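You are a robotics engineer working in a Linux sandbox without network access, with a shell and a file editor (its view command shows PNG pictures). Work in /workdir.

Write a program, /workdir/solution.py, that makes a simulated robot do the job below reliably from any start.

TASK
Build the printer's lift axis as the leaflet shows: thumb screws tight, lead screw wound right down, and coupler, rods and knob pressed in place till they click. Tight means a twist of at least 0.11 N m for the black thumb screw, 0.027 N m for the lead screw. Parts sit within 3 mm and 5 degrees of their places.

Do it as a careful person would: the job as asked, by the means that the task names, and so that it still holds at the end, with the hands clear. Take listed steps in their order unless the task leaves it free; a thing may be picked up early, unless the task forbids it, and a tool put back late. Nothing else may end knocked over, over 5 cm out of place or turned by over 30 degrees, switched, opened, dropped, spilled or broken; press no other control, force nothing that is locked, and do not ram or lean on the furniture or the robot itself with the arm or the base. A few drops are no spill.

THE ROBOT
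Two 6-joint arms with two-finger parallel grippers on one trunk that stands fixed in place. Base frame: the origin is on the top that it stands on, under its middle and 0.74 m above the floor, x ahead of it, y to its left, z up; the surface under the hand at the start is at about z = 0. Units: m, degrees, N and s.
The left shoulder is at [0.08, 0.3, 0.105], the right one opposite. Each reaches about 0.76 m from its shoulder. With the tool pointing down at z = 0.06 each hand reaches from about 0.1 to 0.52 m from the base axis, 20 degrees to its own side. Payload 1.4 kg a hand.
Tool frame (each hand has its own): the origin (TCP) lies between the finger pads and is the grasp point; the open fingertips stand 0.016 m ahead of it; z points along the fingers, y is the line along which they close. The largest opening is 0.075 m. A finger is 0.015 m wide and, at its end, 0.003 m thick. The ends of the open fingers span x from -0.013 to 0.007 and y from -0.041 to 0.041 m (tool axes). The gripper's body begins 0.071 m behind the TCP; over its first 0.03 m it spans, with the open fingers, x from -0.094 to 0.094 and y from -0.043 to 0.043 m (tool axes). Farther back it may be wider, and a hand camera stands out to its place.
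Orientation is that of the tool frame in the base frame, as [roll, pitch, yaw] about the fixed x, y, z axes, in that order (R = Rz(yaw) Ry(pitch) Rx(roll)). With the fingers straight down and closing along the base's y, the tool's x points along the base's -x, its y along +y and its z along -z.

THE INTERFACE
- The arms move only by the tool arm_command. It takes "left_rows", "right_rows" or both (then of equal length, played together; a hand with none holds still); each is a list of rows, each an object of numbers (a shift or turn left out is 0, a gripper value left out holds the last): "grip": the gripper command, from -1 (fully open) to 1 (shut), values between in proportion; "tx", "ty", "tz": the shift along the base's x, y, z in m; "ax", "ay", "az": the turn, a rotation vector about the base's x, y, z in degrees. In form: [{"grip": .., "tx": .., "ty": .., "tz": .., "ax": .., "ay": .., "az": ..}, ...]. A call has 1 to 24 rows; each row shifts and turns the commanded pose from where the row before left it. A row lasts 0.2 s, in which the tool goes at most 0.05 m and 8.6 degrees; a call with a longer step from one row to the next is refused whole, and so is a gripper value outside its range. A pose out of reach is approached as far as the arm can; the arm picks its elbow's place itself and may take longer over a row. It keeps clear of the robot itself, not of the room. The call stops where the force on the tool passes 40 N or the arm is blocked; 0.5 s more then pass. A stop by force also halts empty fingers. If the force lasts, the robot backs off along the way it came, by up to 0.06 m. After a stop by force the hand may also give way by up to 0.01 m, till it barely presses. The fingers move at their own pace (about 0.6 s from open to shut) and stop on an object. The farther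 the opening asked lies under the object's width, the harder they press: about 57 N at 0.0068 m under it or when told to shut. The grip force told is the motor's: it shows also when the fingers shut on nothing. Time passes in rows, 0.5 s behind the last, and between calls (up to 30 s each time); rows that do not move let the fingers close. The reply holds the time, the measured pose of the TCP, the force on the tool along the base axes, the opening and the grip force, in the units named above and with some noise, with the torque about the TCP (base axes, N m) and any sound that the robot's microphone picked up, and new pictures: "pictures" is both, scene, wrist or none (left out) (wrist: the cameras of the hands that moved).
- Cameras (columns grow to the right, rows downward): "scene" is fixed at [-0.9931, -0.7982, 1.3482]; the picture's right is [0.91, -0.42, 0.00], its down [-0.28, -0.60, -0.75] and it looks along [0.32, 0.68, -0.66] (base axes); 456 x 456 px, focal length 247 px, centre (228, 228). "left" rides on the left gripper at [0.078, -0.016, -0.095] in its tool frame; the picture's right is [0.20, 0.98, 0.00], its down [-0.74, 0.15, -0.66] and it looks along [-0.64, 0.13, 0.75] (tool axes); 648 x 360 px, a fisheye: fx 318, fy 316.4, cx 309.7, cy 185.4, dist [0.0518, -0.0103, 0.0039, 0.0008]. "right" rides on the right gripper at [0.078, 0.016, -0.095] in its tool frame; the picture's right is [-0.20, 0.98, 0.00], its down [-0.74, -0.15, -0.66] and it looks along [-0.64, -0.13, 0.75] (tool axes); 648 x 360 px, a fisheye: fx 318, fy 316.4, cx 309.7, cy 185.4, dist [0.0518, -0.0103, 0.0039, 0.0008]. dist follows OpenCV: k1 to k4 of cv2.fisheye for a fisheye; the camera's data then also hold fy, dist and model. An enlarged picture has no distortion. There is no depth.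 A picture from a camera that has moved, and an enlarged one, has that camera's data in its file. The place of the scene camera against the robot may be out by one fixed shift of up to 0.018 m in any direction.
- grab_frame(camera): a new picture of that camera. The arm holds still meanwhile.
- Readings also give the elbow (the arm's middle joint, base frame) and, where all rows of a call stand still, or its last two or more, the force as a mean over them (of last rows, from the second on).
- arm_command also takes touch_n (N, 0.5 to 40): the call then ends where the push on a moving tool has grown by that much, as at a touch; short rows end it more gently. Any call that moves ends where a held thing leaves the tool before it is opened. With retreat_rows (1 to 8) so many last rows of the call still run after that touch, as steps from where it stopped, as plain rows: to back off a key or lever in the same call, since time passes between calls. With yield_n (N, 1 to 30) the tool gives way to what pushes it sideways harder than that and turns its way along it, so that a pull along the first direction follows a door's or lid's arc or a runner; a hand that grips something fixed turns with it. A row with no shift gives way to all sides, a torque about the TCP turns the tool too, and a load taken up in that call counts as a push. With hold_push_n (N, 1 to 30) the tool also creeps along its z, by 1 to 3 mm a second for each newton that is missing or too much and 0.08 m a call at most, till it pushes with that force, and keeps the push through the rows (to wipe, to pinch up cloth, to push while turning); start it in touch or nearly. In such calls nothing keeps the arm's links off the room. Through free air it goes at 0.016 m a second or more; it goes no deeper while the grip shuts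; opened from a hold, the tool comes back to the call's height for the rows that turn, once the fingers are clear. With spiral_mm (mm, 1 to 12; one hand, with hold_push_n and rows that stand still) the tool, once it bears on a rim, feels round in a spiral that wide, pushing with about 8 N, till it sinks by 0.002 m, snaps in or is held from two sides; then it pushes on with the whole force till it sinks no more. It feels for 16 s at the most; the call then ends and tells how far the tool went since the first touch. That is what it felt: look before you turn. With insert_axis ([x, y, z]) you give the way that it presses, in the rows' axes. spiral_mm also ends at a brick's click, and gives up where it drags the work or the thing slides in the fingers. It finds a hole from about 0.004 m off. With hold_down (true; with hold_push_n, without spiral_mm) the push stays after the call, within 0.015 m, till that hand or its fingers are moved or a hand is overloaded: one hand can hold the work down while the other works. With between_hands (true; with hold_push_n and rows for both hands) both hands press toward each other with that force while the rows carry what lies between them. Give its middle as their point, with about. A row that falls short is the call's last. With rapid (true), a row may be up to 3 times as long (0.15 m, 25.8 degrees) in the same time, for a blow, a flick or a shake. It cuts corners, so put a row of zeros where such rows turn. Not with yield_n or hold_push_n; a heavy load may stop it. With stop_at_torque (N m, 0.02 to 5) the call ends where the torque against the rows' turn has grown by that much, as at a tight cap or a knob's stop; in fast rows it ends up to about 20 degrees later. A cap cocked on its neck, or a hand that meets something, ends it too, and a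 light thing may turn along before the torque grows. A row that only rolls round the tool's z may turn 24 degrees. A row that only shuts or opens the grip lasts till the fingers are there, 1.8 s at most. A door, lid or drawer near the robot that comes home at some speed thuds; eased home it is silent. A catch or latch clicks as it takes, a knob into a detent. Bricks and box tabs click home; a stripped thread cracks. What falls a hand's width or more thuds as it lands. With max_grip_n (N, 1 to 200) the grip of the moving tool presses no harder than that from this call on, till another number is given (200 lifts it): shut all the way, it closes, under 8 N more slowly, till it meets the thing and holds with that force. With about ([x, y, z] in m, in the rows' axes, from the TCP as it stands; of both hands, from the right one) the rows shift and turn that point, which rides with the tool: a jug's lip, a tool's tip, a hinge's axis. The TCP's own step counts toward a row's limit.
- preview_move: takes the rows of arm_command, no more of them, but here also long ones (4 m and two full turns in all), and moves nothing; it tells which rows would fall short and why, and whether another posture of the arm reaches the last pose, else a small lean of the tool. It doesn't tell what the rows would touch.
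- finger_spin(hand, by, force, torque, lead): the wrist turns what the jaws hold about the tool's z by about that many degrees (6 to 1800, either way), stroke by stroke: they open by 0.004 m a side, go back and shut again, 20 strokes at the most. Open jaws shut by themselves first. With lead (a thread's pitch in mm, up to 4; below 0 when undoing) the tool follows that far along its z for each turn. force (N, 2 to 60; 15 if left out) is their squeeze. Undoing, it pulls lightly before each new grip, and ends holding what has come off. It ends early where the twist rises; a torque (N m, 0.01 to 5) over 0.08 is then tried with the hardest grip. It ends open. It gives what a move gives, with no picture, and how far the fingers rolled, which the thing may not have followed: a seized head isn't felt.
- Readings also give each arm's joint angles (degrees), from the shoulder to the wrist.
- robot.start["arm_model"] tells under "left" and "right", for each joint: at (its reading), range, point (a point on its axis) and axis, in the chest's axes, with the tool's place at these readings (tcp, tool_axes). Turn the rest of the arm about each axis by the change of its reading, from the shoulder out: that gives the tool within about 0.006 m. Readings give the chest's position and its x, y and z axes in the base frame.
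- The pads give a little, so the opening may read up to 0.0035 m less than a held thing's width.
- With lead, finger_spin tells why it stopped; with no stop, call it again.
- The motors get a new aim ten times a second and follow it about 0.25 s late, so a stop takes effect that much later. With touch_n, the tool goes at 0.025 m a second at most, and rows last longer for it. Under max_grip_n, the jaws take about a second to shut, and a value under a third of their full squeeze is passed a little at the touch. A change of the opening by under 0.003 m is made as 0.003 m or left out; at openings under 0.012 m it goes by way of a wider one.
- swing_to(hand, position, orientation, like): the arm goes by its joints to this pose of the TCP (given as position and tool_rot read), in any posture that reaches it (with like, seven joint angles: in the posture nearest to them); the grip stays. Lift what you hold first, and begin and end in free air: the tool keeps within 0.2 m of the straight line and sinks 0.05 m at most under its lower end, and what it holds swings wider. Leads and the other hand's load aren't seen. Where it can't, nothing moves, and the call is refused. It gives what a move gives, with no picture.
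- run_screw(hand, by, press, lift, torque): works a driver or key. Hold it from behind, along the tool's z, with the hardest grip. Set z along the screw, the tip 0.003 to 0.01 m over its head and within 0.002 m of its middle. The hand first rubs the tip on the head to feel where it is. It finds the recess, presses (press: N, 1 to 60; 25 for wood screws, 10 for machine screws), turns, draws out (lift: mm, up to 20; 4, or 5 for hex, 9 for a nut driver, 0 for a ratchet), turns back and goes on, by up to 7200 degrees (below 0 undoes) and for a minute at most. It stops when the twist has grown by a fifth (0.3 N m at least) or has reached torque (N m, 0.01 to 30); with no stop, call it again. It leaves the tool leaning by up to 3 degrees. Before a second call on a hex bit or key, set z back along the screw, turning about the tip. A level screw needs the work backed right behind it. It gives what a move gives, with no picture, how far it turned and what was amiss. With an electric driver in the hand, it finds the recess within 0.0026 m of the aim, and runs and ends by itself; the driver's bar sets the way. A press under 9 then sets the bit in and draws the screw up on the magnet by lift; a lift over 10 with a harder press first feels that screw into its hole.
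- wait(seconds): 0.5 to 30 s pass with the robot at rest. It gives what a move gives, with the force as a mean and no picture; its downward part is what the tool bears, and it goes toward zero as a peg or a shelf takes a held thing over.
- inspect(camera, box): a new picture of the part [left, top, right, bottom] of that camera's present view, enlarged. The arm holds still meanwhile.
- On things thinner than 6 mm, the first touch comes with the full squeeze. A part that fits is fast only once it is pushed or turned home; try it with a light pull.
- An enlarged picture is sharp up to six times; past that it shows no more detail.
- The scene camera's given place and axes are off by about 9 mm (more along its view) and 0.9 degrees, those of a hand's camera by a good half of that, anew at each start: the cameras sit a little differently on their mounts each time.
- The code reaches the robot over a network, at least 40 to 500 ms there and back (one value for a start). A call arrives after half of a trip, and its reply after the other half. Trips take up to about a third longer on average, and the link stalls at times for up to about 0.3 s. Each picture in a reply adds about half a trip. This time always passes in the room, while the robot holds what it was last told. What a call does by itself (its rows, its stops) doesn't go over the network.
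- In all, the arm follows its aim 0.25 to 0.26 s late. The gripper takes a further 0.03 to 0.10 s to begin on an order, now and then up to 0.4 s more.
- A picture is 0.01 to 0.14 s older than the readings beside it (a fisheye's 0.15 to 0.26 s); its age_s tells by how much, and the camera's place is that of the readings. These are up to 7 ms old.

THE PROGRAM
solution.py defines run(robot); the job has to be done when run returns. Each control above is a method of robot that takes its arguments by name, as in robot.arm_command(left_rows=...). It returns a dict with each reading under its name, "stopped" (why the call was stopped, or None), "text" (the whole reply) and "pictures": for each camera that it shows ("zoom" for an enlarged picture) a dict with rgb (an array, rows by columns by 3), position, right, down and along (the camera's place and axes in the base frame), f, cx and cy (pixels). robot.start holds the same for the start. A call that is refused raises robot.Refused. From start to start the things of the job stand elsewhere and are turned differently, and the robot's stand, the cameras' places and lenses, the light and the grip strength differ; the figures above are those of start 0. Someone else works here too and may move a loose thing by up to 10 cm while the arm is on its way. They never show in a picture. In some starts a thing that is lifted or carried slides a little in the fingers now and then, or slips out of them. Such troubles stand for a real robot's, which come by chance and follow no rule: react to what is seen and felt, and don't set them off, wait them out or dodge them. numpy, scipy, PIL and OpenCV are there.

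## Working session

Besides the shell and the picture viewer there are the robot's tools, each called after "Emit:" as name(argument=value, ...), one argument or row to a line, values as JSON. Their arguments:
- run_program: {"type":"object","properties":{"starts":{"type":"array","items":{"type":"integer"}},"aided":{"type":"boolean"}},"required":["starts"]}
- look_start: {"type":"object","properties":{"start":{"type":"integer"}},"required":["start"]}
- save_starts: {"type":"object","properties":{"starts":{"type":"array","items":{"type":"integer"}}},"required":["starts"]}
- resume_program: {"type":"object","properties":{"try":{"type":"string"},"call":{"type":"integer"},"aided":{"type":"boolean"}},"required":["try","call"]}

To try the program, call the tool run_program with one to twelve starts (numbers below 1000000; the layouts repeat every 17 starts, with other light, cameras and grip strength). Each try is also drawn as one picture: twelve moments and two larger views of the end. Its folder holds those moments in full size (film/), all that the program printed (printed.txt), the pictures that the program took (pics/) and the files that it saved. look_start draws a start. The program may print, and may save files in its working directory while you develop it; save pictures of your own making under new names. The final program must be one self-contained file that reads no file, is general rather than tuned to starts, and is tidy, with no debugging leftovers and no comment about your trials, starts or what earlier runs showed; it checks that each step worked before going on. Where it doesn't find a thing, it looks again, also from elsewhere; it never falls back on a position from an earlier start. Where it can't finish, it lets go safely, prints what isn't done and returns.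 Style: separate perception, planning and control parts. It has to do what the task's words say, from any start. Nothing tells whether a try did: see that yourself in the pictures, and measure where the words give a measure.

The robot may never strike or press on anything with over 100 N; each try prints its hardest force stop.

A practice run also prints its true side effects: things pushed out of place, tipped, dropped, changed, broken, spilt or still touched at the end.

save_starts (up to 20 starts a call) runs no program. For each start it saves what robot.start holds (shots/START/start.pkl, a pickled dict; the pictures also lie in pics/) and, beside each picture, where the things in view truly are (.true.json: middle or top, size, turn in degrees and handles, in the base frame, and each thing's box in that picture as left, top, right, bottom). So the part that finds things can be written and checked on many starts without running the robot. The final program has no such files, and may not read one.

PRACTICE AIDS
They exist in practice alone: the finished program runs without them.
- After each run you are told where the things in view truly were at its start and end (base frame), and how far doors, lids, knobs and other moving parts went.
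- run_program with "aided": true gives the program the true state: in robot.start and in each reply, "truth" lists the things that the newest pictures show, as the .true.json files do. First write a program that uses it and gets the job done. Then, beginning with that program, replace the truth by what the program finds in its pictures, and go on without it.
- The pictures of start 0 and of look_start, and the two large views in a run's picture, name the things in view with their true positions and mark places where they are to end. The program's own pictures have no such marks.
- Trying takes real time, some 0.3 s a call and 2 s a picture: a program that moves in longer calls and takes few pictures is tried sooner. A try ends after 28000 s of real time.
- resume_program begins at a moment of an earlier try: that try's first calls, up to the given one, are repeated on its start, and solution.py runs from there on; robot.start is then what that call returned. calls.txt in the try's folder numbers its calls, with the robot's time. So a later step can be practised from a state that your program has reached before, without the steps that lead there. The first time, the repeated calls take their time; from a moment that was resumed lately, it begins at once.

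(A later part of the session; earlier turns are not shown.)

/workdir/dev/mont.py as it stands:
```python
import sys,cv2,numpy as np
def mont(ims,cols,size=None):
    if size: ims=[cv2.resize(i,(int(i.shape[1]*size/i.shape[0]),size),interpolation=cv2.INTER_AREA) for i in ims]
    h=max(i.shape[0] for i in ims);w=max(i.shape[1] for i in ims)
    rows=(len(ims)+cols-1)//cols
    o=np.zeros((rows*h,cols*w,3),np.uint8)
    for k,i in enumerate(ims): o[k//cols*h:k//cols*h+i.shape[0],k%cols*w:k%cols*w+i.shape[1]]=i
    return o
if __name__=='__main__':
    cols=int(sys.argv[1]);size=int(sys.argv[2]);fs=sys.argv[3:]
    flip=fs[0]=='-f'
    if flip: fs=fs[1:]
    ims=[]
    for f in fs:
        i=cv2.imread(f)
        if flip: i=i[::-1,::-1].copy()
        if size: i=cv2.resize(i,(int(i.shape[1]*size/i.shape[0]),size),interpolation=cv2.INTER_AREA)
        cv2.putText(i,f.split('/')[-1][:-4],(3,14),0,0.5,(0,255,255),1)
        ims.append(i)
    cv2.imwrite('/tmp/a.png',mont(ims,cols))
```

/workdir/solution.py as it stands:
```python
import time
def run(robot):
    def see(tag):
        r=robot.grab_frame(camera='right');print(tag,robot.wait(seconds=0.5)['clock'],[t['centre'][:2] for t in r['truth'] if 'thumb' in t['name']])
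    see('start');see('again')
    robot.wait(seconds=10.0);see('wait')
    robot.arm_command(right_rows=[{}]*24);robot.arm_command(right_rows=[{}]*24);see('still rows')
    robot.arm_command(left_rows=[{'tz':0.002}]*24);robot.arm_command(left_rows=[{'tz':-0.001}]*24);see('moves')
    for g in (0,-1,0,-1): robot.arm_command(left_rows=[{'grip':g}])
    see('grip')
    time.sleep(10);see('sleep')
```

```bash
cd /workdir/dev; wc -l src/*; cat build.py; cat harness.py; cat rs.sh
```

```text
   138 src/a_geometry.py
   118 src/b_shapes.py
   166 src/b_tparts.py
   177 src/c_robot.py
   266 src/d_edges.py
   176 src/e_belief.py
   406 src/f_eyes.py
   149 src/f_map.py
   218 src/g_plan.py
   437 src/g_tgrasp.py
   211 src/h_control.py
   467 src/i_skills.py
   316 src/j_find.py
   276 src/j_job.py
  3521 total
"""concatenates src into ../solution.py (or argv[1]) without the TRACE lines; reports unused names"""
import glob,re,sys,ast,collections
s=''.join(open(f).read() for f in sorted(glob.glob('/workdir/dev/src/*.py')))
s='\n'.join(l for l in s.split('\n') if not l.lstrip().startswith('TRACE('))
assert 'TRACE' not in s
t=ast.parse(s);open(sys.argv[1] if len(sys.argv)>1 else '/workdir/solution.py','w').write(s)
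defs=collections.Counter();uses=collections.Counter()
for n in ast.walk(t):
    if isinstance(n,(ast.FunctionDef,ast.ClassDef)): defs[n.name]+=1
    elif isinstance(n,ast.Name): (uses if isinstance(n.ctx,ast.Load) else defs)[n.id]+=1
    elif isinstance(n,ast.Attribute): (uses if isinstance(n.ctx,ast.Load) else defs)[n.attr]+=1
    elif isinstance(n,ast.alias): defs[n.asname or n.name]+=1
print('lines',s.count('\n'),'unused',[d for d in defs if not uses[d] and not d.startswith('_') and d!='run'])
for f in ast.walk(t):
    if isinstance(f,ast.FunctionDef):
        loads={n.id for n in ast.walk(f) if isinstance(n,ast.Name) and isinstance(n.ctx,ast.Load)}
        st={n.id for n in ast.walk(f) if isinstance(n,ast.Name) and isinstance(n.ctx,ast.Store)}|{a.arg for a in f.args.args}
        u=[v for v in st-loads if not v.startswith('_') and v!='self']
        if u: print('unused local',f.name,u)
print('longest line',max(map(len,s.split('\n'))),'over 130:',sum(len(l)>130 for l in s.split('\n')))
import sys; sys.path.insert(0,'/workdir/dev')
from exp import *
@guarded
def run(robot):
    x=setup(robot);x.run();TRACE.say('END',note(x))
#!/bin/bash
# rs.sh RUN CK [hook code] : writes a resume script
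cat > /workdir/solution.py <<EOF
import sys; sys.path.insert(0,'/workdir/dev')
from exp import *
import lib
@guarded
def run(robot):
    x=restore(robot,'$1','$2');${3:-pass}
    x.run();TRACE.say('END',note(x))
EOF
```

```bash
cd /workdir/dev; cat src/j_find.py
```

```text
# The parts that lie loose on the table, the larger ones first, and where the stand has a hole to fit each of the others.
LOOSE = ('carriage', 'top block', 'strap', 'motor', 'knob', 'coupler', 'bushing 1', 'bushing 2', 'sleeve 1', 'sleeve 2')
RACKED = {'rod 1': seat_at(84, 0, 5), 'rod 2': seat_at(42, 0, 5), 'lead screw': seat_at(0, 0, 5),
          'screw 1': seat_at(-42, 0, 9.8), 'screw 2': seat_at(-84, 0, 9.8)}
LOOSE_IN_HOLE = spread([0.4, 0.4, 0.6], [1.3, 1.3, 0.01])
SEATED_DOUBTS = [spread(0.01, 0.01), spread([1.5, 1.5, 8], [3, 3, 4])]


class Finder:
    """Finds the parts: roughly in wide pictures from several places, then exactly in a close one."""

    def __init__(self, hands):
        self.hands, self.link, self.belief, self.eyes, self.planner = hands, hands.link, hands.belief, hands.eyes, hands.planner
        self.sightings, self.shots, self.glances, self.table = {hand: [] for hand in HANDS}, [], [], None
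        self.disturbed, self.rolling, self.table_ends = set(), {}, (-np.inf, np.inf)

    def survey(self):
        """Learns the arms' errors and roughly what stands where, and finds the stand and its parts."""
        for hand in HANDS:
            self.hands.rise(hand)
        self.shots = self.look_round()
        if 'foot' not in self.belief.local:
            self.shots += self.look_round(-12)
        if 'foot' not in self.belief.local:
            raise Setback('the foot is not to be seen')
        for hand in HANDS:
            self.calibrate(hand, 4)
        self.table = TableMap(self.belief, self.shots, known=['foot'])
        for name in ('stand', *LOOSE):
            for pose in self.candidates(self.table, name)[:1]:
                self.belief.put(name, 'base', pose, spread(5, 5))
        self.map_clutter()
        for hand in HANDS:
            self.calibrate(hand, 8)
        self.table = TableMap(self.belief, self.shots, known=['foot'])
        self.table_ends = self.table.ends()
        self.pin_down(['stand'])
        self.empty_stand()
        self.seek(RACKED)

    def take_stock(self):
        """Finds the loose parts exactly, and maps what else stands on the table."""
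        self.pin_down(LOOSE)
        self.seek(SEATS)
        if not set(SEATS) <= set(self.belief.local):
            self.shots = self.look_round()
            self.table = TableMap(self.belief, self.shots, known=['foot'])
            self.seek(SEATS)
        self.map_clutter()
        TRACE('survey', shots=self.shots)
        self.shots, self.table = [], None

    def pin_down(self, names):
        """Looks closely at those of some parts that are roughly known, from left to right."""
        for name in sorted(set(names) & set(self.belief.parts()), key=lambda name: -self.belief.pose(name)[1, 3]):
            self.find_among(name, self.candidates(self.table, name, self.belief.pose(name)[:3, 3]))

    def seek(self, names):
        """Looks for those of some parts that are not yet known."""
        for name in names:
            if name not in self.belief.local:
                self.find_among(name, self.candidates(self.table, name))

    def map_clutter(self):
        """Takes all but the known parts as clutter, and the room above the stand too till its long parts are known."""
        self.planner.clutter = [Clutter(TableMap(self.belief, self.shots, known=self.belief.parts()))]
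        self.thin_clutter(self.glances)
        if 'stand' in self.belief.local and not any(is_long(name) for name in self.belief.parts()):
            self.planner.clutter.append(Block(self.belief.pose('stand'), (0.11, 0.022, 0.18)))

    def thin_clutter(self, shots):
        """Drops what has left its place since it was mapped."""
        if shots:
            self.planner.clutter[0].thin(TableMap(self.belief, shots, known=self.belief.parts()))

    def look_over(self, spot):
        """Wide pictures of the table round a spot, from three places."""
        tried = []
        hands = (self.view_of(spot, tried, (0.28, 0.33, 0.4), (50, 62, 74)) for _ in range(3))
        return [self.eyes.shot(hand) for hand in hands if hand]

    def look_round(self, turned=0):
        """Wide pictures of the whole table from high above it."""
        shots = []
        for hand in HANDS[::-1]:
            self.hands.park(OTHER[hand])
            if not self.sightings[hand]:
                self.eyes.measure_fingers(hand)
            for posture in SURVEY_POSTURES:
                self.hands.assume(hand, posture + [turned, 0, 0, 0, 0, 0])
                shots.append(self.eyes.shot(hand))
                if len(self.sightings[hand]) < 8:
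                    self.sight_foot(hand, shots[-1].view)
        return shots

    def sight_foot(self, hand, view=None):
        if self.sightings[hand]:
            seen = self.eyes.measure(hand, 'foot', least_support=0.55)
        else:
            seen = self.eyes.spot_foot(hand, view or self.eyes.wide(hand))
        if seen:
            self.sightings[hand].append(self.belief.true_joints(hand))

    def calibrate(self, hand, count):
        """Looks at the foot from postures unlike those so far, till it has been seen so often."""
        target, tried = apply(self.belief.pose('foot'), 0.02 * Z), list(self.sightings[hand])
        while len(self.sightings[hand]) < count and len(tried) < count + 6:
            self.hands.park(OTHER[hand])
            q, cost = self.planner.lookouts(hand, target, (0.2, 0.26, 0.32, 0.39, 0.46), (40, 52, 64, 76), berth=0.0295)
            if not self.hands.take_post(hand, q, cost - (cdist(q, tried).min(1) / 25 if tried else 0)):
                break
            tried.append(self.belief.true_joints(hand))
            self.sight_foot(hand)

    def rests(self, name):
        """The ways a part may lie: one with flat sides lies as it was laid out till it has gone missing."""
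        return resting_poses(name)[:1 if symmetry_of(name) and name not in self.disturbed else None]

    def candidates(self, table, name, near=None, least_merit=0.22):
        """Poses at which the map suggests a part and nothing else is known; parts lie near their kit's foot or stand."""
        racked = name in RACKED and 'stand' in self.belief.local
        if near is None:
            near = (self.belief.pose('stand') @ RACKED[name] if racked else self.belief.pose('foot'))[:3, 3]
        blocks, found = TRUNK + self.belief.blocks(name), []
        for merit, pose in table.candidates(name, self.rests(name), least_merit):
            heart = apply(pose, heart_of(name))
            room = min(block.distance(np.array([[*heart[:2], block.pose[2, 3]]]))[0] for block in blocks)
            if room > 0.004 and self.table_ends[0] < heart[1] < self.table_ends[1]:
                found.append(((1.5 if racked else 0.5) * norm(heart - near) - merit, pose))
        return [pose for _, pose in sorted(found, key=lambda candidate: candidate[0])]

    def find_among(self, name, poses):
        """Looks closely at the likeliest of some poses, each from up to two places; true when the part is found."""
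        for pose in poses[:3]:
            heart, tried = apply(pose, heart_of(name)), []
            for _ in range(2):
                self.belief.put(name, 'base', pose, spread(5, 5))
                hand = self.view_of(heart, tried, (0.17, 0.21, 0.26, 0.32) if reach_of(name) < 0.1 else (0.28, 0.34))
                if hand and (self.recognise(hand, name, pose) or self.glance(hand, name, heart)):
                    return True
        self.belief.forget(name)
        return False

    def recognise(self, hand, name, pose):
        """Makes sure of a part that is thought to lie at about this pose in a camera's view."""
        yaw = yaw_of(pose) if symmetry_of(name) and lean_of(pose) < 1 else 0.0
        self.belief.put(name, 'base', on_table(*apply(pose, heart_of(name))[:2], yaw), spread([5, 5, 0.3], 0.05))
        before = self.belief.snapshot()
        if self.eyes.identify(hand, name, self.rests(name), 0.72 if kind_of(name) == 'screw' else 0.55):
            self.note_rolling(hand, name)
            if not (name == 'coupler' or is_long(name)) or self.tell_ends(name):
                return True
        else:
            self.belief.go_back(before)
        self.belief.forget(name)
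        return False

    def note_rolling(self, hand, name):
        """Looks a second time at a round part that lies, and notes its speed if it rolls."""
        before, then = self.belief.pose(name), self.link.clock()
        self.rolling.pop(name, None)
        if is_lying(before) and not symmetry_of(name):
            self.link.call('wait', seconds=2.5)
            if self.eyes.track([hand], name, resting_doubts(name, before)[1:]):
                across = unit(np.cross(before[:3, 2], Z))
                way = apply(self.belief.pose(name) - before, heart_of(name)) @ across
                TRACE('roll', name=name, way=way * 1e3, took=self.link.clock() - then)
                if abs(way) > 0.0008:
                    self.rolling[name] = across * way / (self.link.clock() - then), self.link.clock()

    def anticipate(self, name):
        """Takes a rolling part to lie where it will be when a hand gets to it."""
        if name in self.rolling:
            speed, seen = self.rolling.pop(name)
            pose = moved(self.belief.pose(name), speed * min(90, self.link.clock() + 15 - seen))
            self.belief.put(name, 'base', pose, resting_doubts(name, pose)[1])

    def glance(self, hand, name, near):
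        """Looks round a spot for a part that has rolled or been pushed away from it."""
        self.glances = [*self.glances[-5:], self.eyes.shot(hand)]
        table = TableMap(self.belief, self.glances[-1:], known=self.belief.parts())
        poses = [pose for pose in self.candidates(table, name, near, 0.4) if 0.008 < norm(apply(pose, heart_of(name)) - near) < 0.2]
        return any(self.recognise(hand, name, pose) for pose in poses[:2])

    def tell_ends(self, name):
        """Tells a part's ends apart by its bores, band or thread; true once that is done."""
        tried = []
        for _ in range(3):
            pose = self.belief.pose(name)
            views = ((0.22, 0.27, 0.33), (42, 54, 66)) if is_long(name) else ((0.15, 0.19, 0.24, 0.3), (22, 32, 42, 54, 70), pose[:3, 2])
            hand = self.view_of(apply(pose, heart_of(name)), tried, *views)
            if hand and self.eyes.track([hand], name, resting_doubts(name, pose)):
                as_thought = self.eyes.ends_as_thought(hand, name)
                if as_thought is False:
                    self.belief.reframe(name, end_for_end(name))
                if as_thought is not None:
                    return True
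        return False

    def view_of(self, target, tried, distances, elevations=(42, 54, 66), along=None):
        """Points the handier camera at a spot from a place not yet tried; gives its hand."""
        for hand in sorted(HANDS, key=lambda hand: norm(target - shoulder(hand))):
            self.hands.park(OTHER[hand])
            q, cost = self.planner.lookouts(hand, target, distances, elevations, tried=tried, along=along)
            if self.hands.take_post(hand, q, cost):
                tried.append(self.belief.pose(camera_of(hand))[:3, 3])
                return hand
        return None

    def empty_stand(self):
        """Finds which parts stand in the stand's holes."""
        if 'stand' not in self.belief.local:
            return
        tried, unsure = [], list(RACKED)
        for _ in range(3):
            hand = self.view_of(apply(self.belief.pose('stand'), 0.1 * Z), tried, (0.28, 0.33, 0.38), (26, 34, 42),
                                self.belief.pose('stand')[:3, 1])
            stand = hand and self.belief.relative(camera_of(hand), 'stand')[0]
            view = hand and self.eyes.close(hand, apply(stand, list(itertools.product((-0.115, 0.115), (-0.025, 0.025), (0, 0.18)))))
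            if not view or not self.eyes.measure(hand, 'stand', view):
                continue
            if len(unsure) == len(RACKED):
                self.eyes.orient_stand(hand, view, [RACKED['rod 1'], RACKED['rod 2']])
            for name in list(unsure):
                self.belief.put(name, 'stand', RACKED[name], LOOSE_IN_HOLE)
                seen = self.eyes.measure(hand, name, view)
                if not seen:
                    self.belief.forget(name)
                if seen or seen is False and kind_of(name) == 'screw':
                    unsure.remove(name)
            if not unsure:
                break

    def sight(self, name, doubts=None):
        """Looks at a part where it should be, from up to three places; gives the hand that saw it, or None."""
        tried, denied = [], 0
        distances = (0.17, 0.21, 0.26, 0.32) if reach_of(name) < 0.08 else (0.26, 0.32, 0.38)
        while len(tried) < 3 and denied < 2:
            pose = self.belief.pose(name)
            hand = self.view_of(apply(pose, heart_of(name)), tried, distances, (22, 34, 46, 58))
            if not hand:
                break
            if self.belief.parent[name] != 'base':
                self.eyes.track([hand], self.belief.parent[name], resting_doubts('foot', np.eye(4)))
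            seen = self.eyes.track([hand], name, doubts or resting_doubts(name, pose))
            if seen:
                return hand
            denied += seen is False
        return None

    def gauge(self, name, cameras):
        """Measures how high the lead screw stands by the end of its thread; true once that is done."""
        tried = []
        for attempt in range(4):
            if attempt:
                cameras = [self.view_of(apply(self.belief.pose(name), THREAD_END * Z), tried, (0.18, 0.23, 0.29), (12, 22, 34))]
            for hand in filter(None, cameras):
                rise = self.eyes.thread_rise(hand, name, -0.016, 0.04) if self.eyes.measure(hand, name) else None
                if rise is not None:
                    self.belief.reframe(name, shift(z=rise))
                    return True
        return False

    def refind(self, name):
        """Finds a part that was missed: where it was, with what it stands in, or elsewhere."""
        parent = self.belief.parent.get(name)
        if parent in ('foot', 'stand') and not self.sight(parent):
            self.search(parent)
        fell = parent == 'base' and apply(self.belief.pose(name), corners_of(shape_of(name)))[:, 2].min() > 0.008
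        if not parent or fell or not self.sight(name, SEATED_DOUBTS if parent == 'foot' else None):
            self.search(name)

    def search(self, name):
        """Finds a part anew, and with it the parts that it carries."""
        self.disturbed.add(name)
        if name not in self.belief.local:
            return self.scour(name, None, 0.065)
        last = self.belief.pose(name)
        riders = {rider: self.belief.local[rider] for rider in self.belief.parts() if self.belief.parent[rider] == name}
        tallest = max([0.065] + [apply(pose, top_of(rider))[2] for rider, pose in riders.items()])
        for part in (name, *riders):
            self.belief.forget(part)
        try:
            self.scour(name, apply(last, heart_of(name)) * [1, 1, 0], tallest)
        finally:
            if name in ('foot', 'stand'):
                if name not in self.belief.local:
                    self.belief.put(name, 'base', last, resting_doubts(name, last)[1])
                self.belief.reframe(name, turn(Z, 180 * (self.belief.pose(name)[:3, 0] @ last[:3, 0] < 0)))
            for rider, pose in riders.items():
                self.belief.put(rider, name, pose, LOOSE_IN_HOLE)

    def scour(self, name, last, height):
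        """Searches round the place where a part was last, then the whole table; the arms stay above its height."""
        clutter = self.planner.clutter
        try:
            for everywhere in (False, False, True) if last is not None else (True,):
                keep_off = [] if last is None else [Block(shift(*last), (*[0.12 + reach_of(name)] * 2, height), True)]
                if everywhere:
                    self.planner.clutter = clutter + keep_off + [Block(shift(0.3, 0, 0), (1, 1, 0.065))]
                    shots = self.look_round()
                else:
                    self.planner.clutter = clutter + keep_off
                    shots = self.look_over(last)
                self.planner.clutter = clutter + keep_off * (height > 0.07)
                poses = self.candidates(TableMap(self.belief, shots, known=self.belief.parts()), name, last) if shots else []
                taken = lambda pose: clutter[0].distance(apply(pose, heart_of(name))[None] * [1, 1, 0])[0] <= 0
                if self.find_among(name, [pose for pose in poses if last is None or not taken(pose)]):
                    if last is None:
                        clutter[0].erase(blocks_of(name, self.belief.pose(name)), 0.02)
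                    return
        finally:
            self.planner.clutter = clutter
        raise Setback(f'the {name} is not to be found')
```

```bash
cd /workdir/dev; cat src/j_job.py
```

```text
# ======================================================================================
# The job
# ======================================================================================

TRIES = 14
MISHAPS = (Setback, ArithmeticError, LookupError, ValueError)


class Job:
    """The steps of the leaflet, each checked and tried again after a setback."""

    def __init__(self, robot):
        self.belief = Belief()
        self.link = Link(robot, self.belief)
        self.eyes, self.planner = Eyes(self.link, self.belief), Planner(self.link, self.belief)
        self.hands = Hands(self.link, self.belief, self.eyes, self.planner)
        self.finder = Finder(self.hands)
        self.cameras, self.clicked, self.lost = [], set(), []
        self.steps = [('survey the table', self.finder.survey), ('catch what rolls from the stand', self.catch_rolling),
                      ('find the loose parts', self.finder.take_stock), ('catch what rolls', self.catch_rolling),
                      ('turn the foot into reach', self.ready_foot)]
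        for name in SEATS:
            self.steps.append((f'fit the {name}', self.fit, name))
            if name == 'screw 2':
                self.steps += [('run screw 1 in', self.tighten, 'screw 1', 1), ('tighten screw 2', self.tighten, 'screw 2', 3),
                               ('tighten screw 1', self.tighten, 'screw 1', 3)]
            if name == 'bushing 2':
                self.steps.append(('seat the bushings', self.seat_bushings, 'bushing 1', 'bushing 2'))
            if name == 'lead screw':
                self.steps.append(('wind the lead screw down', self.wind_down, name))

    def run(self):
        try:
            while self.steps:
                TRACE('step', title=self.steps[0][0], job=self)
                self.persist(*self.steps[0][1:])
                self.steps.pop(0)
            print('The lift axis is built.')
        except MISHAPS as mishap:
            print(f'Stopped, as {mishap}. Not done:', ', '.join(step[0] for step in self.steps))
        self.withdraw()

    # ---- Setbacks

    def persist(self, action, *arguments):
        mishap, self.belief.unlucky = None, {hand: [] for hand in HANDS}
        for attempt in range(TRIES):
            try:
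                if mishap:
                    self.recover(mishap, attempt)
                return action(*arguments)
            except MISHAPS as new:
                mishap = new
                TRACE('mishap', error=new)
                for hand in HANDS:
                    self.belief.unlucky[hand].append(self.belief.true_joints(hand))
        raise mishap

    def recover(self, mishap, attempt):
        """Finds what has been dropped or moved, and sets a part down whose grasp does not serve."""
        for hand in HANDS:
            self.hands.arms[hand].find_aim()
            name = self.hands.dropped(hand)
            if name:
                self.note_fall(name)
                self.hands.open_to(hand, self.hands.hold[hand].width + SPARE_TO_LEAVE)
        for hand in HANDS:
            self.free_long_part(hand)
        if isinstance(mishap, Missing):
            self.lost.append(mishap.name)
        while self.lost:
            self.finder.refind(self.lost[0])
            self.lost = [name for name in self.lost if name != self.lost[0]]
        if isinstance(mishap, BadGrasp) or attempt % 3 == 0:
            for hand in HANDS:
                self.set_down(hand)

    def free_long_part(self, hand):
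        """A long part may slide far without leaving the fingers; if it has slid into a hole, it is let go there."""
        name = self.belief.held_by(hand)
        if name and is_long(name):
            self.hands.review(hand, name)
            seat = self.planner.hole_under(name)
            TRACE('review', name=name, pinch=apply(inverse(self.belief.local[name]), PINCH), tilt=180 - lean_of(self.belief.local[name]), at=self.belief.pose(name)[:3, 3], hole=seat and seat.parent)
            if seat:
                Fitting(self.hands, hand, name, seat, in_place=True).release()

    def note_fall(self, name):
        """A part that slips out right above its seat is first looked for there."""
        self.lost.append(name)
        if name in SEATS:
            seat, pose = SEATS[name], self.belief.relative('foot', name)[0]
            if norm((pose - seat.pose)[:2, 3]) < 0.006:
                self.belief.put(name, 'foot', moved(seat.pose, seat.rest * Z), spread([0.7, 0.7, 2], 1))

    def set_down(self, hand):
        name = self.belief.held_by(hand)
        if name:
            seat = self.planner.boldly(self.planner.refuge, hand, name, self.hands.hold[hand])
            if seat is None:
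                raise Setback(f'there is no place to set the {name} down')
            self.put(hand, name, seat)

    def withdraw(self):
        """Empties the hands and takes them clear of the work."""
        for action, hand in itertools.product((self.set_down, self.hands.park), HANDS):
            try:
                self.hands.arms[hand].find_aim()
                self.hands.dropped(hand)
                action(hand)
            except MISHAPS as mishap:
                print(f'The {hand} hand is not clear, as {mishap}.')

    # ---- Steps

    def catch_rolling(self):
        """Brings the parts that roll to rest, first the one that is farthest from the shoulders."""
        if self.finder.rolling and self.finder.shots:
            self.finder.map_clutter()
        away = {name: min(norm(self.belief.pose(name)[:3, 3] - shoulder(hand)) for hand in HANDS) for name in self.finder.rolling}
        for name in sorted(away, key=away.get, reverse=True):
            self.persist(self.bring_to_rest, name)

    def bring_to_rest(self, name):
        if self.belief.parent[name] in HANDS:
            return self.set_down(self.belief.parent[name])
        self.finder.anticipate(name)
        move = self.planner.boldly(self.planner.removal, name)
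        TRACE('move', name=name, hand=move and move.hand, cost=move and move.cost, at=self.belief.pose(name)[:3, 3], relay=move and move.seat.pose[:3, 3].round(3).tolist())
        if move:
            self.hands.take(name, move)
            self.put(move.hand, name, move.seat)

    def ready_foot(self):
        """Shifts and turns the foot a little where the hands could not reach all seats."""
        hand = self.belief.parent['foot']
        if hand in HANDS:
            self.set_down(hand)
        if not self.finder.sight('foot'):
            raise Missing('foot')
        for hand in HANDS:
            self.finder.calibrate(hand, 8)
        site, takes = self.planner.foot_site(), self.planner.takes('foot', self.belief.pose('foot'), hold_of('foot'))
        move = site is not None and self.planner.direct('foot', takes, Seat(site, parent='base'))
        TRACE('site', site=site is not None and (site[:2, 3].round(3), round(yaw_of(site))), move=move and move.cost)
        if move:
            self.hands.take('foot', move)
            self.put(move.hand, 'foot', move.seat)
            if not self.finder.sight('foot'):
                raise Missing('foot')

    def fit(self, name):
        seat = SEATS[name]
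        if name not in self.belief.local:
            raise Missing(name)
        if not self.sits(name):
            self.clicked.discard(name)
            self.put(self.fetch(name), name, seat)
            self.check(name)
        if seat.push and name not in self.clicked:
            self.work_on(name)
            self.check(name)
            if name not in self.clicked:
                raise Setback(f'the {name} does not click')

    def sits(self, name):
        """Whether a part lies on its seat as it should before it is pressed or wound."""
        if self.belief.parent[name] != 'foot':
            return False
        off, angle = self.planner.misfit(name)
        loose = name not in self.clicked and SEATS[name].rest > 0
        return norm(off[:2]) < 0.003 + 0.004 * loose and -0.004 < off[2] < 0.003 + SEATS[name].rest * loose and angle < 4 + 3 * loose

    def check(self, name):
        seen = (kind_of(name) == 'bushing' and self.has_sunk(name) or self.eyes.track(self.cameras, name, SEATED_DOUBTS)
                or self.finder.sight(name, SEATED_DOUBTS))
        TRACE('check', name=name, seen=seen, off=self.planner.misfit(name)[0] * 1e3, angle=self.planner.misfit(name)[1])
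        if not seen:
            raise Missing(name)
        if name == 'coupler' and name not in self.clicked:
            self.finder.tell_ends(name)
        if not self.sits(name):
            raise Setback(f'the {name} does not sit in its place')

    def has_sunk(self, name):
        """Whether a part is seen right down in its seat."""
        before = self.belief.snapshot()
        self.belief.put(name, 'foot', SEATS[name].pose, spread(0.8, [1, 1, 0.01]))
        if self.eyes.track(self.cameras, name, SEATED_DOUBTS[:1]):
            return True
        self.belief.go_back(before)
        return False

    def fetch(self, name):
        """Gets a part into a hand that can bring it to its seat; gives that hand."""
        for _ in range(4):
            if self.belief.parent[name] in HANDS:
                return self.belief.parent[name]
            self.finder.anticipate(name)
            move = self.planner.boldly(self.planner.handier, name)
            part, move = (name, move) if move else self.planner.clearing(name) or (name, None)
            if move is None:
                for near in (name, 'foot'):
                    self.finder.thin_clutter(self.finder.look_over(self.belief.pose(near)[:3, 3] * [1, 1, 0]))
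                raise Missing(name)
            TRACE('move', name=part, hand=move.hand, cost=move.cost, tilt=180 - lean_of(move.grasp), pinch=apply(move.grasp, PINCH), relay=move.seat is not SEATS[name] and move.seat.pose[:3, 3].round(3).tolist())
            self.hands.take(part, move)
            if move.seat is not SEATS[name]:
                self.put(move.hand, part, move.seat)
        raise Setback(f'the {name} does not come into a good grasp')

    def put(self, hand, name, seat):
        fitting = Fitting(self.hands, hand, name, seat)
        fitting.arrive()
        fitting.lower()
        self.finish(fitting)

    def work_on(self, name):
        """Takes hold of a part on its seat, to press or stir it."""
        move = self.planner.boldly(self.planner.pressing, name, SEATS[name])
        if move is None:
            raise Setback(f'no hand can take hold of the {name}')
        TRACE('pressing', name=name, hand=move.hand, cost=move.cost, tilt=180 - lean_of(move.grasp), pinch=apply(move.grasp, PINCH))
        self.hands.grasp(name, move)
        self.finish(Fitting(self.hands, move.hand, name, SEATS[name], in_place=True), stir=not SEATS[name].push)

    def finish(self, fitting, stir=False):
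        try:
            if stir:
                fitting.stir()
            if fitting.seat.push:
                fitting.press()
        finally:
            if fitting.seat.push and fitting.clicked():
                self.clicked.add(fitting.name)
            self.cameras = fitting.cameras
            fitting.release()

    def tighten(self, name, stops):
        self.fit(name)
        with Winding(self.hands, name) as winding:
            winding.till_stopped(stops)
        self.cameras = winding.cameras
        self.belief.loosen(name, spread([0.1, 0.1, 1.5], 0.1))
        self.check(name)
        if winding.height() > 0.003:
            raise Setback(f'the {name} has stopped short of the strap')

    def seat_bushings(self, *names):
        """A bushing that has come to lie on the rim of its hole drops in when the carriage is stirred."""
        for _ in range(3):
            for name in names:
                self.fit(name)
            if all(self.planner.misfit(name)[0][2] < 0.003 for name in names):
                return
            self.work_on('carriage')
            for name in names:
                self.check(name)
        raise Setback('a bushing does not drop into the carriage')

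    def wind_down(self, name):
        self.fit(name)
        allowed = 0.003 if self.planner.misfit(name)[0][2] < 0.003 else 0.0012
        with Winding(self.hands, name) as winding:
            winding.till_slipping()
        if not self.finder.gauge(name, winding.cameras[::-1]):
            raise Setback(f'the thread of the {name} is not to be seen')
        if winding.height() > allowed:
            raise Setback(f'the {name} has stopped short of its place')
        self.belief.put(name, 'foot', SEATS[name].pose, spread(0.3, 0.1))


def run(robot):
    Job(robot).run()
```

```bash
cd /workdir/dev; cat exp.py; cat lib.py; ls ../runs | tail -20
```

```text
"""dev helpers for aided experiments"""
from lib import *
class X_: pass
def setup(robot):
    TRACE.open();x=Job(robot);TRACE.link=x.link;TRACE.truth=robot.start.get('truth',[]);TRACE.seen.append(TRACE.truth);TRACE.note=note
    return x
def layout_truth(s):
    import glob;u=[]
    for f in sorted(glob.glob('/workdir/shots/%d/pics/*.true.json'%(s%17))):
        d=json.load(open(f));d=d if isinstance(d,list) else d.get('things',d)
        u+=[t for t in d if not any(t['name']==v['name'] and norm(np.subtract(t['centre'],v['centre']))<0.005 for v in u)]
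    return u
def all_truth():
    u=[]
    for d in TRACE.seen[::-1]:
        for k in set(t['name'] for t in d):
            have=[v for v in u if v['name']==k];most=2 if k in('black thumb screw','guide rod','stop sleeve','brass bushing','leaflet') else 1
            for t in d:
                if t['name']==k and sum(v['name']==k for v in u)<most and not any(norm(np.subtract(t['centre'],v['centre']))<0.02 for v in have): u.append(t)
    return u
def true_pose(t):
    k=TRUE[t['name']];T=on_table(*t['centre'][:2],t['yaw']+90*(k=='strap'),t['centre'][2])@turn(Y,t['tilt'])
    return T@shift(*-middle_of(k))
def from_truth(x,truth):
    b=x.belief;x.planner.clutter=[]
    for t in truth:
        if t['name'] in TRUE:
            k=TRUE[t['name']];n=k
            if k in('screw','rod','sleeve','bushing'): n=k+(' 2' if k+' 1' in b.local else ' 1')
            if k=='foot' and k in b.local: continue
            T=true_pose(t)
            if t['tilt']==0 and k not in('rod','lead screw','screw'): T[2,3]=0
            b.put(n,'base',T,resting_doubts(n,T)[0]*6)
        elif t['name']=='leaflet': x.planner.clutter.append(Block(on_table(*t['centre'][:2],t['yaw'],t['centre'][2]),np.array(t['size'])/2))
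        else: x.planner.clutter.append(Block(on_table(*t['centre'][:2],t['yaw'],t['centre'][2]),np.array(t['size'])/2))
    if not any(t['name']=='leaflet' for t in truth): x.planner.clutter.append(Block(shift(0.6,0.3,0.13),(0.1,0.45,0.135)))
    L=b.pose('lead screw');b.put('stand','base',on_table(L[0,3],L[1,3],90),spread([2,2,0.2],[0.1,0.1,0.5]))
def lift(x):
    for h in HANDS:
        a=x.arms[h];p=a.pose()[:3,3]
        a.glide(shift(p[0],p[1],0.14)@turn(Y,-3)@frame(a.pose()[:3,:3]),rest=0);a.glide(shift(p[0]-0.01,p[1],0.23)@turn(Y,-20)@frame(a.pose()[:3,:3]),pace=1,rest=0)
        a.glide(shift(min(p[0],0.26),p[1],0.23)@frame(a.pose()[:3,:3]),pace=1,rest=0)
def calibrate(x,h,n=7):
    b=x.belief;x.eyes.measure_fingers(h)
    F=b.pose('foot')[:3,3]+[0,0,0.02];sp=x.planner.space(h)
    P=viewing_poses(b.local[camera_of(h)],F,[0.2,0.26,0.32],[40,50,60,70,80],np.arange(0,360,10),[14],[-25,0,25]);q,g=sp.postures(P,6)
    ok=(g>=0.0299)&(P[:,2,3]>0.115)&(P[:,0,3]<0.33);q=q[ok];P=P[ok];w=np.array([1,1,1,1,1,0.6])
    first=np.argmax(P[:,2,3]-0.001*np.linalg.norm(q-x.arms[h].joints(),axis=1));ch=[first]
    while len(ch)<n: ch.append(np.argmax(cdist(q*w,q[ch]*w).min(1)))
    order=[ch.pop(0)]
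    while ch: order.append(ch.pop(int(np.argmin(cdist(q[[order[-1]]],q[ch])[0]))))
    for k,i in enumerate(order):
        x.hands.travel(h,q[i],0.028)
        if k==0:
            v=x.eyes.wide(h);T=b.relative(camera_of(h),'foot')[0]
            m=(likeness('teal',v.tones(cv2.blur(v.smooth,(3,3))))>0.5).astype(np.uint8);_,lab,stt,cen=cv2.connectedComponentsWithStats(m)
            c0=v.project(apply(T,[0,0,0.02]));j=1+np.argmax(stt[1:,4]/(100+np.linalg.norm(cen[1:]-c0,axis=1)))
            G=frame(Rotation.from_rotvec(np.cross(v.rays(c0),v.rays(cen[j]))).as_matrix())@T
            b.constrain(camera_of(h),'foot',G,np.linalg.inv(spread(6,10)))
        x.eyes.measure(h,'foot')
    report(x,h)
def report(x,h):
    b=x.belief;TRACE.say(h,'errors',b.errors[h].round(2).tolist(),'mount',b.local[camera_of(h)][:3,3].round(4),'sd',np.sqrt(np.diag(b.relative('base',h)[2])).round(4))
def truth_of(x,name):
    p=apply(x.belief.pose(name),middle_of(name));c=[t for t in TRACE.truth if TRUE.get(t['name'])==kind_of(name)]
    if not c: return None
    t=min(c,key=lambda t:norm(t['centre']-p));return (t['centre'],t['yaw'],t['tilt'],'est',p.round(4).tolist(),round(yaw_of(x.belief.pose(name)),1),round(lean_of(x.belief.pose(name)),1))
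def snap(x,h,name,tag):
    b=x.belief;T=b.relative(camera_of(h),name)[0];c=corners_of(shape_of(name));v=x.eyes.close(h,apply(T,c+0.012*np.sign(c-middle_of(name))))
    if v is not None: cv2.imwrite(tag+'.jpg',v.rgb[::-1,::-1,::-1])

def save(x,name):
    r=x.link.robot;x.link.robot=None;pickle.dump((x,TRACE.calls),open(name+'.ck','wb'));x.link.robot=r;TRACE.say('CHECKPOINT',name,TRACE.calls)
def restore(robot,run,name):
    TRACE.open();x,TRACE.calls=pickle.load(open(rundir(run)+'/'+name+'.ck','rb'));x.link.robot=robot;TRACE.note=note;TRACE.link=x.link;TRACE.truth=robot.start.get('truth',[])
    return patch(x)
def guarded(f):
    import traceback
    def run(robot):
        try: f(robot)
        except Exception: TRACE.say('CRASH',traceback.format_exc());print(traceback.format_exc()[-300:])
    return run
def steps(x,names):
    for n in names:
        for k in range(3):
            try:
                if n not in x.belief.local: raise Missing(n)
                h=x.belief.parent[n] if x.belief.parent[n] in HANDS else x.job.fetch(n);break
            except Missing as e: TRACE.say('MISSING',e);x.job.finder.search(n)
            except Setback as e: TRACE.say('SETBACK',e)
        else: raise Setback('gave up')
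        save(x,'held '+n)
        x.job.put(h,n,SEATS[n]);TRACE.say('truth',n,truth_of(x,n),truth_of(x,'foot'))
        save(x,n)
def note(j):
    """true misfits of the parts on the foot (newest truth)"""
    tr=all_truth();F=[t for t in tr if t['name']=='axis foot'];out=[]
    if not F or 'foot' not in j.belief.local: return ''
    F=F[0];T=on_table(*F['centre'][:2],F['yaw'])
    if abs(wrap(yaw_of(j.belief.pose('foot'))-F['yaw']))>90: T=T@turn(Z,180)
    for n in [n for n in SEATS if j.belief.parent.get(n)=='foot'][-2:]:
        p=apply(T@SEATS[n].pose,middle_of(n));c=[t for t in tr if TRUE.get(t['name'])==kind_of(n)]
        if c: t=min(c,key=lambda t:norm(t['centre']-p));out.append('%s %s/%d'%(n,((t['centre']-p)*1e3).round().astype(int).tolist(),t['tilt']))
    if len(j.steps)>1 and j.steps[0][0].startswith('turn the foot'): compare(j)
    return 'foot %s %d | '%(F['centre'][:2],F['yaw'])+' | '.join(out)
def compare(x):
    b=x.belief;tr=all_truth();out=[]
    for n in b.parts():
        p=apply(b.pose(n),middle_of(n));c=[t for t in tr if TRUE.get(t['name'])==kind_of(n)]
        if c: t=min(c,key=lambda t:norm(t['centre']-p));out.append('%s %s %d/%d'%(n,((p-t['centre'])*1e3).round().astype(int).tolist(),lean_of(b.pose(n)),t['tilt']))
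    TRACE.say('COMPARE',' | '.join(out),'ABSENT',[n for n in SEATS if n not in b.local])
def ck(run,n=None):
    f=rundir(run)+'/%s.ck'%n if n else sorted(__import__('glob').glob(rundir(run)+'/*.ck'))[-1]
    x,_=pickle.load(open(f,'rb'));return patch(x)
def patch(x):
    if not hasattr(x.belief,'unlucky'): x.belief.unlucky={h:[] for h in HANDS}
    if not hasattr(x.belief,'shyness'): x.belief.shyness=0.0
    if not hasattr(x.finder,'disturbed'): x.finder.disturbed=set()
    if not hasattr(x.belief,'trodden'): x.belief.trodden={h:[] for h in HANDS}
    x.planner.margins=MARGINS[0]
    if not hasattr(x.finder,'rolling'): x.finder.rolling={};x.finder.link=x.link;x.finder.shots=[]
    if not hasattr(x.finder,'glances'): x.finder.glances=[]
    for a in x.hands.arms.values():
        if not hasattr(a,'astray'): a.astray=False
    if not hasattr(x.finder,'table_ends'): x.finder.table_ends=(-9,9)
    return x
def start_number(): return int(__import__('os').getcwd().split('start')[-1].split('_')[0])
def slippery(seed,share=1.0):
    """dev: make the belief wrong as if the part had slid"""
    rng=np.random.default_rng(seed);take=Hands.take
    def bad(self,name,move):
        take(self,name,move)
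        if name=='foot' or rng.uniform()>share: return
        b=self.belief;down=rng.uniform(2,12 if is_long(name) else 5.5)*MM;side=rng.uniform(-3,3)*MM;ang=rng.uniform(1,6)*rng.choice([-1,1])
        old=b.local[name];b.local[name]=shift(*PINCH)@shift(side,0,0)@turn(Y,ang)@shift(*-PINCH)@old@shift(z=down)
        TRACE.say('FAKE SLIDE',name,'to find',(to_twist(inverse(b.local[name])@old)*[1e3,1e3,1e3,57.3,57.3,57.3]).round(1))
    Hands.take=bad
def dropping(seed,share=1.0,kinds=None,at=None,weak=0.5):
    """dev: loosen the grip for a moment during a carry, once for each part"""
    rng=np.random.default_rng(seed);travel=Hands.travel;done=set()
    def bad(self,hand,q,berth=0.018):
        name=self.belief.held_by(hand);arm=self.arms[hand]
        if name and name!='foot' and name not in done and (kinds is None or kind_of(name) in kinds):
            done.add(name);route=self.planner.space(hand).route(arm.joints(),q,berth)
            if rng.uniform()<share and route is not None:
                P=np.vstack([arm.joints(),route]);L=np.r_[0,np.cumsum(np.linalg.norm(np.diff(P,axis=0)*JOINT_SWEEP,axis=1))];s=L[-1]*(at or rng.uniform(0.1,0.95))
                k=np.searchsorted(L,s);mid=np.array([np.interp(s,L,j) for j in P.T])
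                for p in [*P[1:k],mid]: arm.follow([p],0.6,rest=0)
                TRACE.say('FAKE DROP',name,'from',self.belief.pose(name)[:3,3].round(3),'foot',self.belief.pose('foot')[:2,3].round(3))
                if is_long(name) and rng.uniform()<weak: arm.grip(0.0,1);self.link.call('wait',seconds=1.0)
                else: arm.grip(self.hold[hand].width+0.004,200)
                arm.grip(0.0,200)
                if arm.opening()<0.5*self.hold[hand].width: raise Setback('left the tool')
                for p in P[k:]: arm.follow([p],0.6,rest=0)
                return
        travel(self,hand,q,berth)
    Hands.travel=bad
import glob as _g, os as _o, pickle, time, json, sys, resource, traceback
for _f in sorted(_g.glob('/workdir/dev/src/*.py')):
    exec(compile(open(_f).read(), _f, 'exec'))
np.set_printoptions(precision=4, suppress=True, linewidth=200)
from mont import mont
def load(n): return pickle.load(open(_g.glob('/workdir/runs/%s*/log.pkl'%n)[0],'rb'))
def cam_pose(p): return frame(Rotation.from_matrix(np.array([p['right'],p['down'],p['along']]).T).as_matrix(),p['position'])
def tool_pose(s,h): return frame(Rotation.from_euler('xyz',s[h+'_tool_rot'],degrees=True).as_matrix(),s[h+'_position'])
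def tint0(rgb):
    t=tones_of(cv2.blur(rgb,(5,5)))[::4,::4].reshape(-1,3)
    m=(t[:,0]>0.05)&(t[:,0]<0.45)&(t[:,1]<-0.25)&(t[:,1]>-0.8)&(t[:,2]>3.8)
    return np.median(t[m,:2],0) if m.sum()>50 else np.array([0.22,-0.45])
def draw(img,view,outline,T,col=(0,255,0),k=1):
    for p in view.project(apply(T,outline.points)):
        if np.abs(p).max()<5000: cv2.circle(img,(int(round(((p[0]+.5)*k-.5)*8)),int(round(((p[1]+.5)*k-.5)*8))),8,col,-1,cv2.LINE_AA,3)
    return img
def show(ims,cols,size=None,flip=True,name='/tmp/a.png'):
    cv2.imwrite(name,mont([np.ascontiguousarray(i[::-1,::-1,::-1] if flip else i[...,::-1]) for i in ims],cols,size))
class Tracer:
    """dev only: text log + pickled fits"""
    def __init__(s): s.f=None; s.n=0; s.link=None; s.calls=0; s.keep=True; s.quiet=(); s.seen=[]; s.note=lambda j:''
    def open(s): s.f=open('log.txt','w'); _o.makedirs('fits',exist_ok=True)
    def say(s,*a):
        if s.f: print('[%d %.0f]'%(s.calls,s.link.clock() if s.link else 0),*a,file=s.f,flush=True)
    def __call__(s,what,**k):
        if not s.f or what in s.quiet: return
        if what=='call':
            s.calls+=1;r=k['reply']
            s.last=r
            if 'truth' in r:
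                s.truth=r['truth']
                if s.truth: s.seen.append(s.truth)
            extra=[l for l in r.get('text','').splitlines() if not l.startswith(('clock','left_','right_','chest','left joints','right joints','stops so far','stopped in')) and k['control'] not in('inspect','grab_frame')]
            if extra or r.get('stopped'): s.say('  reply',k['control'],{a:b for a,b in k['arguments'].items() if 'rows' not in a},r.get('stopped'),extra)
        elif what=='settle':
            s.settles=getattr(s,'settles',[])+[k]
        elif what=='settled':
            if len(s.settles)>=5 and norm(s.settles[-1]['miss'])>1.0: s.say('SETTLE',[u['miss'].tolist() for u in s.settles],'dq',s.settles[-1]['dq'],'q',k['q'].round(),'F',k['F'])
            s.settles=[]
        elif what=='step':
            j=k['job'];s.link=j.link;s.say('STEP',k['title'],'cpu %.0f rss %d'%(time.process_time(),resource.getrusage(0).ru_maxrss/1e3),s.note(j))
            r=j.link.robot;j.link.robot=None;pickle.dump((j,s.calls),open('%04d.ck'%s.calls,'wb'));j.link.robot=r
        elif what=='mishap':
            e=k['error'];s.say('MISHAP',type(e).__name__,e,[f.name for f in traceback.extract_tb(e.__traceback__)][1:] if isinstance(e,Setback) else traceback.format_exc())
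        elif what=='survey': pickle.dump(dict(shots=k['shots'],b=s.link.belief.__dict__,truth=s.seen),open('log.pkl','wb'))
        elif what=='fit':
            f=k['fit'];d=to_twist(inverse(k['guess'])@f.pose)*[1e3,1e3,1e3,57.3,57.3,57.3]
            s.say('fit#%d'%s.n,k['hand'],k['name'],'sup %.2f n %d surprise %.1f'%(f.support,f.samples,k['surprise']),'' if k['good'] else 'BAD',d.round(1))
            if s.keep:
                v=k['view'];px=lambda T:v.project(apply(T,k['outline_at'](T).points))
                cv2.imwrite('fits/%d.jpg'%s.n,v.rgb[...,::-1],[cv2.IMWRITE_JPEG_QUALITY,97])
                pickle.dump(dict(name=k['name'],hand=k['hand'],guess=k['guess'],prior=k['prior'],pose=f.pose,info=f.information,sup=f.support,px=px(f.pose),px0=px(k['guess']),lens=(v.focal,v.centre,v.dist,v.table_tint),
                    around=[(n,inverse(s.link.belief.pose(camera_of(k['hand'])))@s.link.belief.pose(n)) for n in list(s.link.belief.local)+list(HANDS)],open={h:s.link.opening(h) for h in HANDS},cam=s.link.belief.pose(camera_of(k['hand'])),q=s.link.belief.reading[k['hand']],play=s.link.belief.play[k['hand']]),open('fits/%d.pkl'%s.n,'wb'))
            s.n+=1
        else: s.say(what,*['%s=%s'%(a,np.round(b,4) if isinstance(b,(np.ndarray,float)) else b) for a,b in k.items()])
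TRACE=Tracer()
def rundir(n): return sorted(_g.glob('/workdir/runs/%s*'%n))[0]
def getfit(run,i):
    d=rundir(run);f=pickle.load(open(f'{d}/fits/{i}.pkl','rb'));rgb=cv2.imread(f'{d}/fits/{i}.jpg')[...,::-1];fo,c,dist,tint=f['lens']
    f['view']=View(dict(rgb=rgb,f=fo[0],fy=fo[1],cx=c[0]+.5,cy=c[1]+.5,dist=dist,model='fisheye' if dist is not None else ''),tint);return f
def fit_around(f):
    others=[(shape_of(n),T) for n,T in f['around'] if n!=f['name'] and kind_of(n) in SHAPES and norm(T[:3,3]-f['pose'][:3,3])<0.2]
    return others,[(finger_bodies(f['open'][n]),T) for n,T in f['around'] if n in HANDS]
TRUE={'axis foot':'foot','lift motor':'motor','motor strap':'strap','black thumb screw':'screw','shaft coupler':'coupler','guide rod':'rod','stop sleeve':'sleeve','lift carriage':'carriage','brass bushing':'bushing','lead screw':'lead screw','top block':'top block','jog knob':'knob'}
047_start8
048_start15
049_start15
050_start15
051_start15
052_start15
053_start15
054_start15
055_start12
055_start2
055_start3
055_start5
055_start8
055_start9
056_start17
056_start40
056_start47
056_start59
057_start8
058_start8
```

```bash
cd /workdir; ls runs/058_start8 runs/057_start8 | head -30; cat solution.py | head -50; tail -30 runs/058_start8/printed.txt | cut -c1-200
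```

```text
runs/057_start8:
calls.txt
film
film.png
pics
printed.txt
solution.py

runs/058_start8:
calls.txt
film
film.png
pics
printed.txt
solution.py
import time
def run(robot):
    def see(tag):
        r=robot.grab_frame(camera='right');print(tag,robot.wait(seconds=0.5)['clock'],[t['centre'][:2] for t in r['truth'] if 'thumb' in t['name']])
    see('start');see('again')
    robot.wait(seconds=10.0);see('wait')
    robot.arm_command(right_rows=[{}]*24);robot.arm_command(right_rows=[{}]*24);see('still rows')
    robot.arm_command(left_rows=[{'tz':0.002}]*24);robot.arm_command(left_rows=[{'tz':-0.001}]*24);see('moves')
    for g in (0,-1,0,-1): robot.arm_command(left_rows=[{'grip':g}])
    see('grip')
    time.sleep(10);see('sleep')
start 1.2 [[0.486, -0.252], [0.494, -0.276]]
again 2.3 [[0.487, -0.251], [0.495, -0.274]]
wait 14.1 [[0.5, -0.241], [0.506, -0.262]]
still rows 26.0 [[0.517, -0.25]]
moves 37.3 [[0.527, -0.239]]
grip 42.6 []
sleep 53.8 []
```

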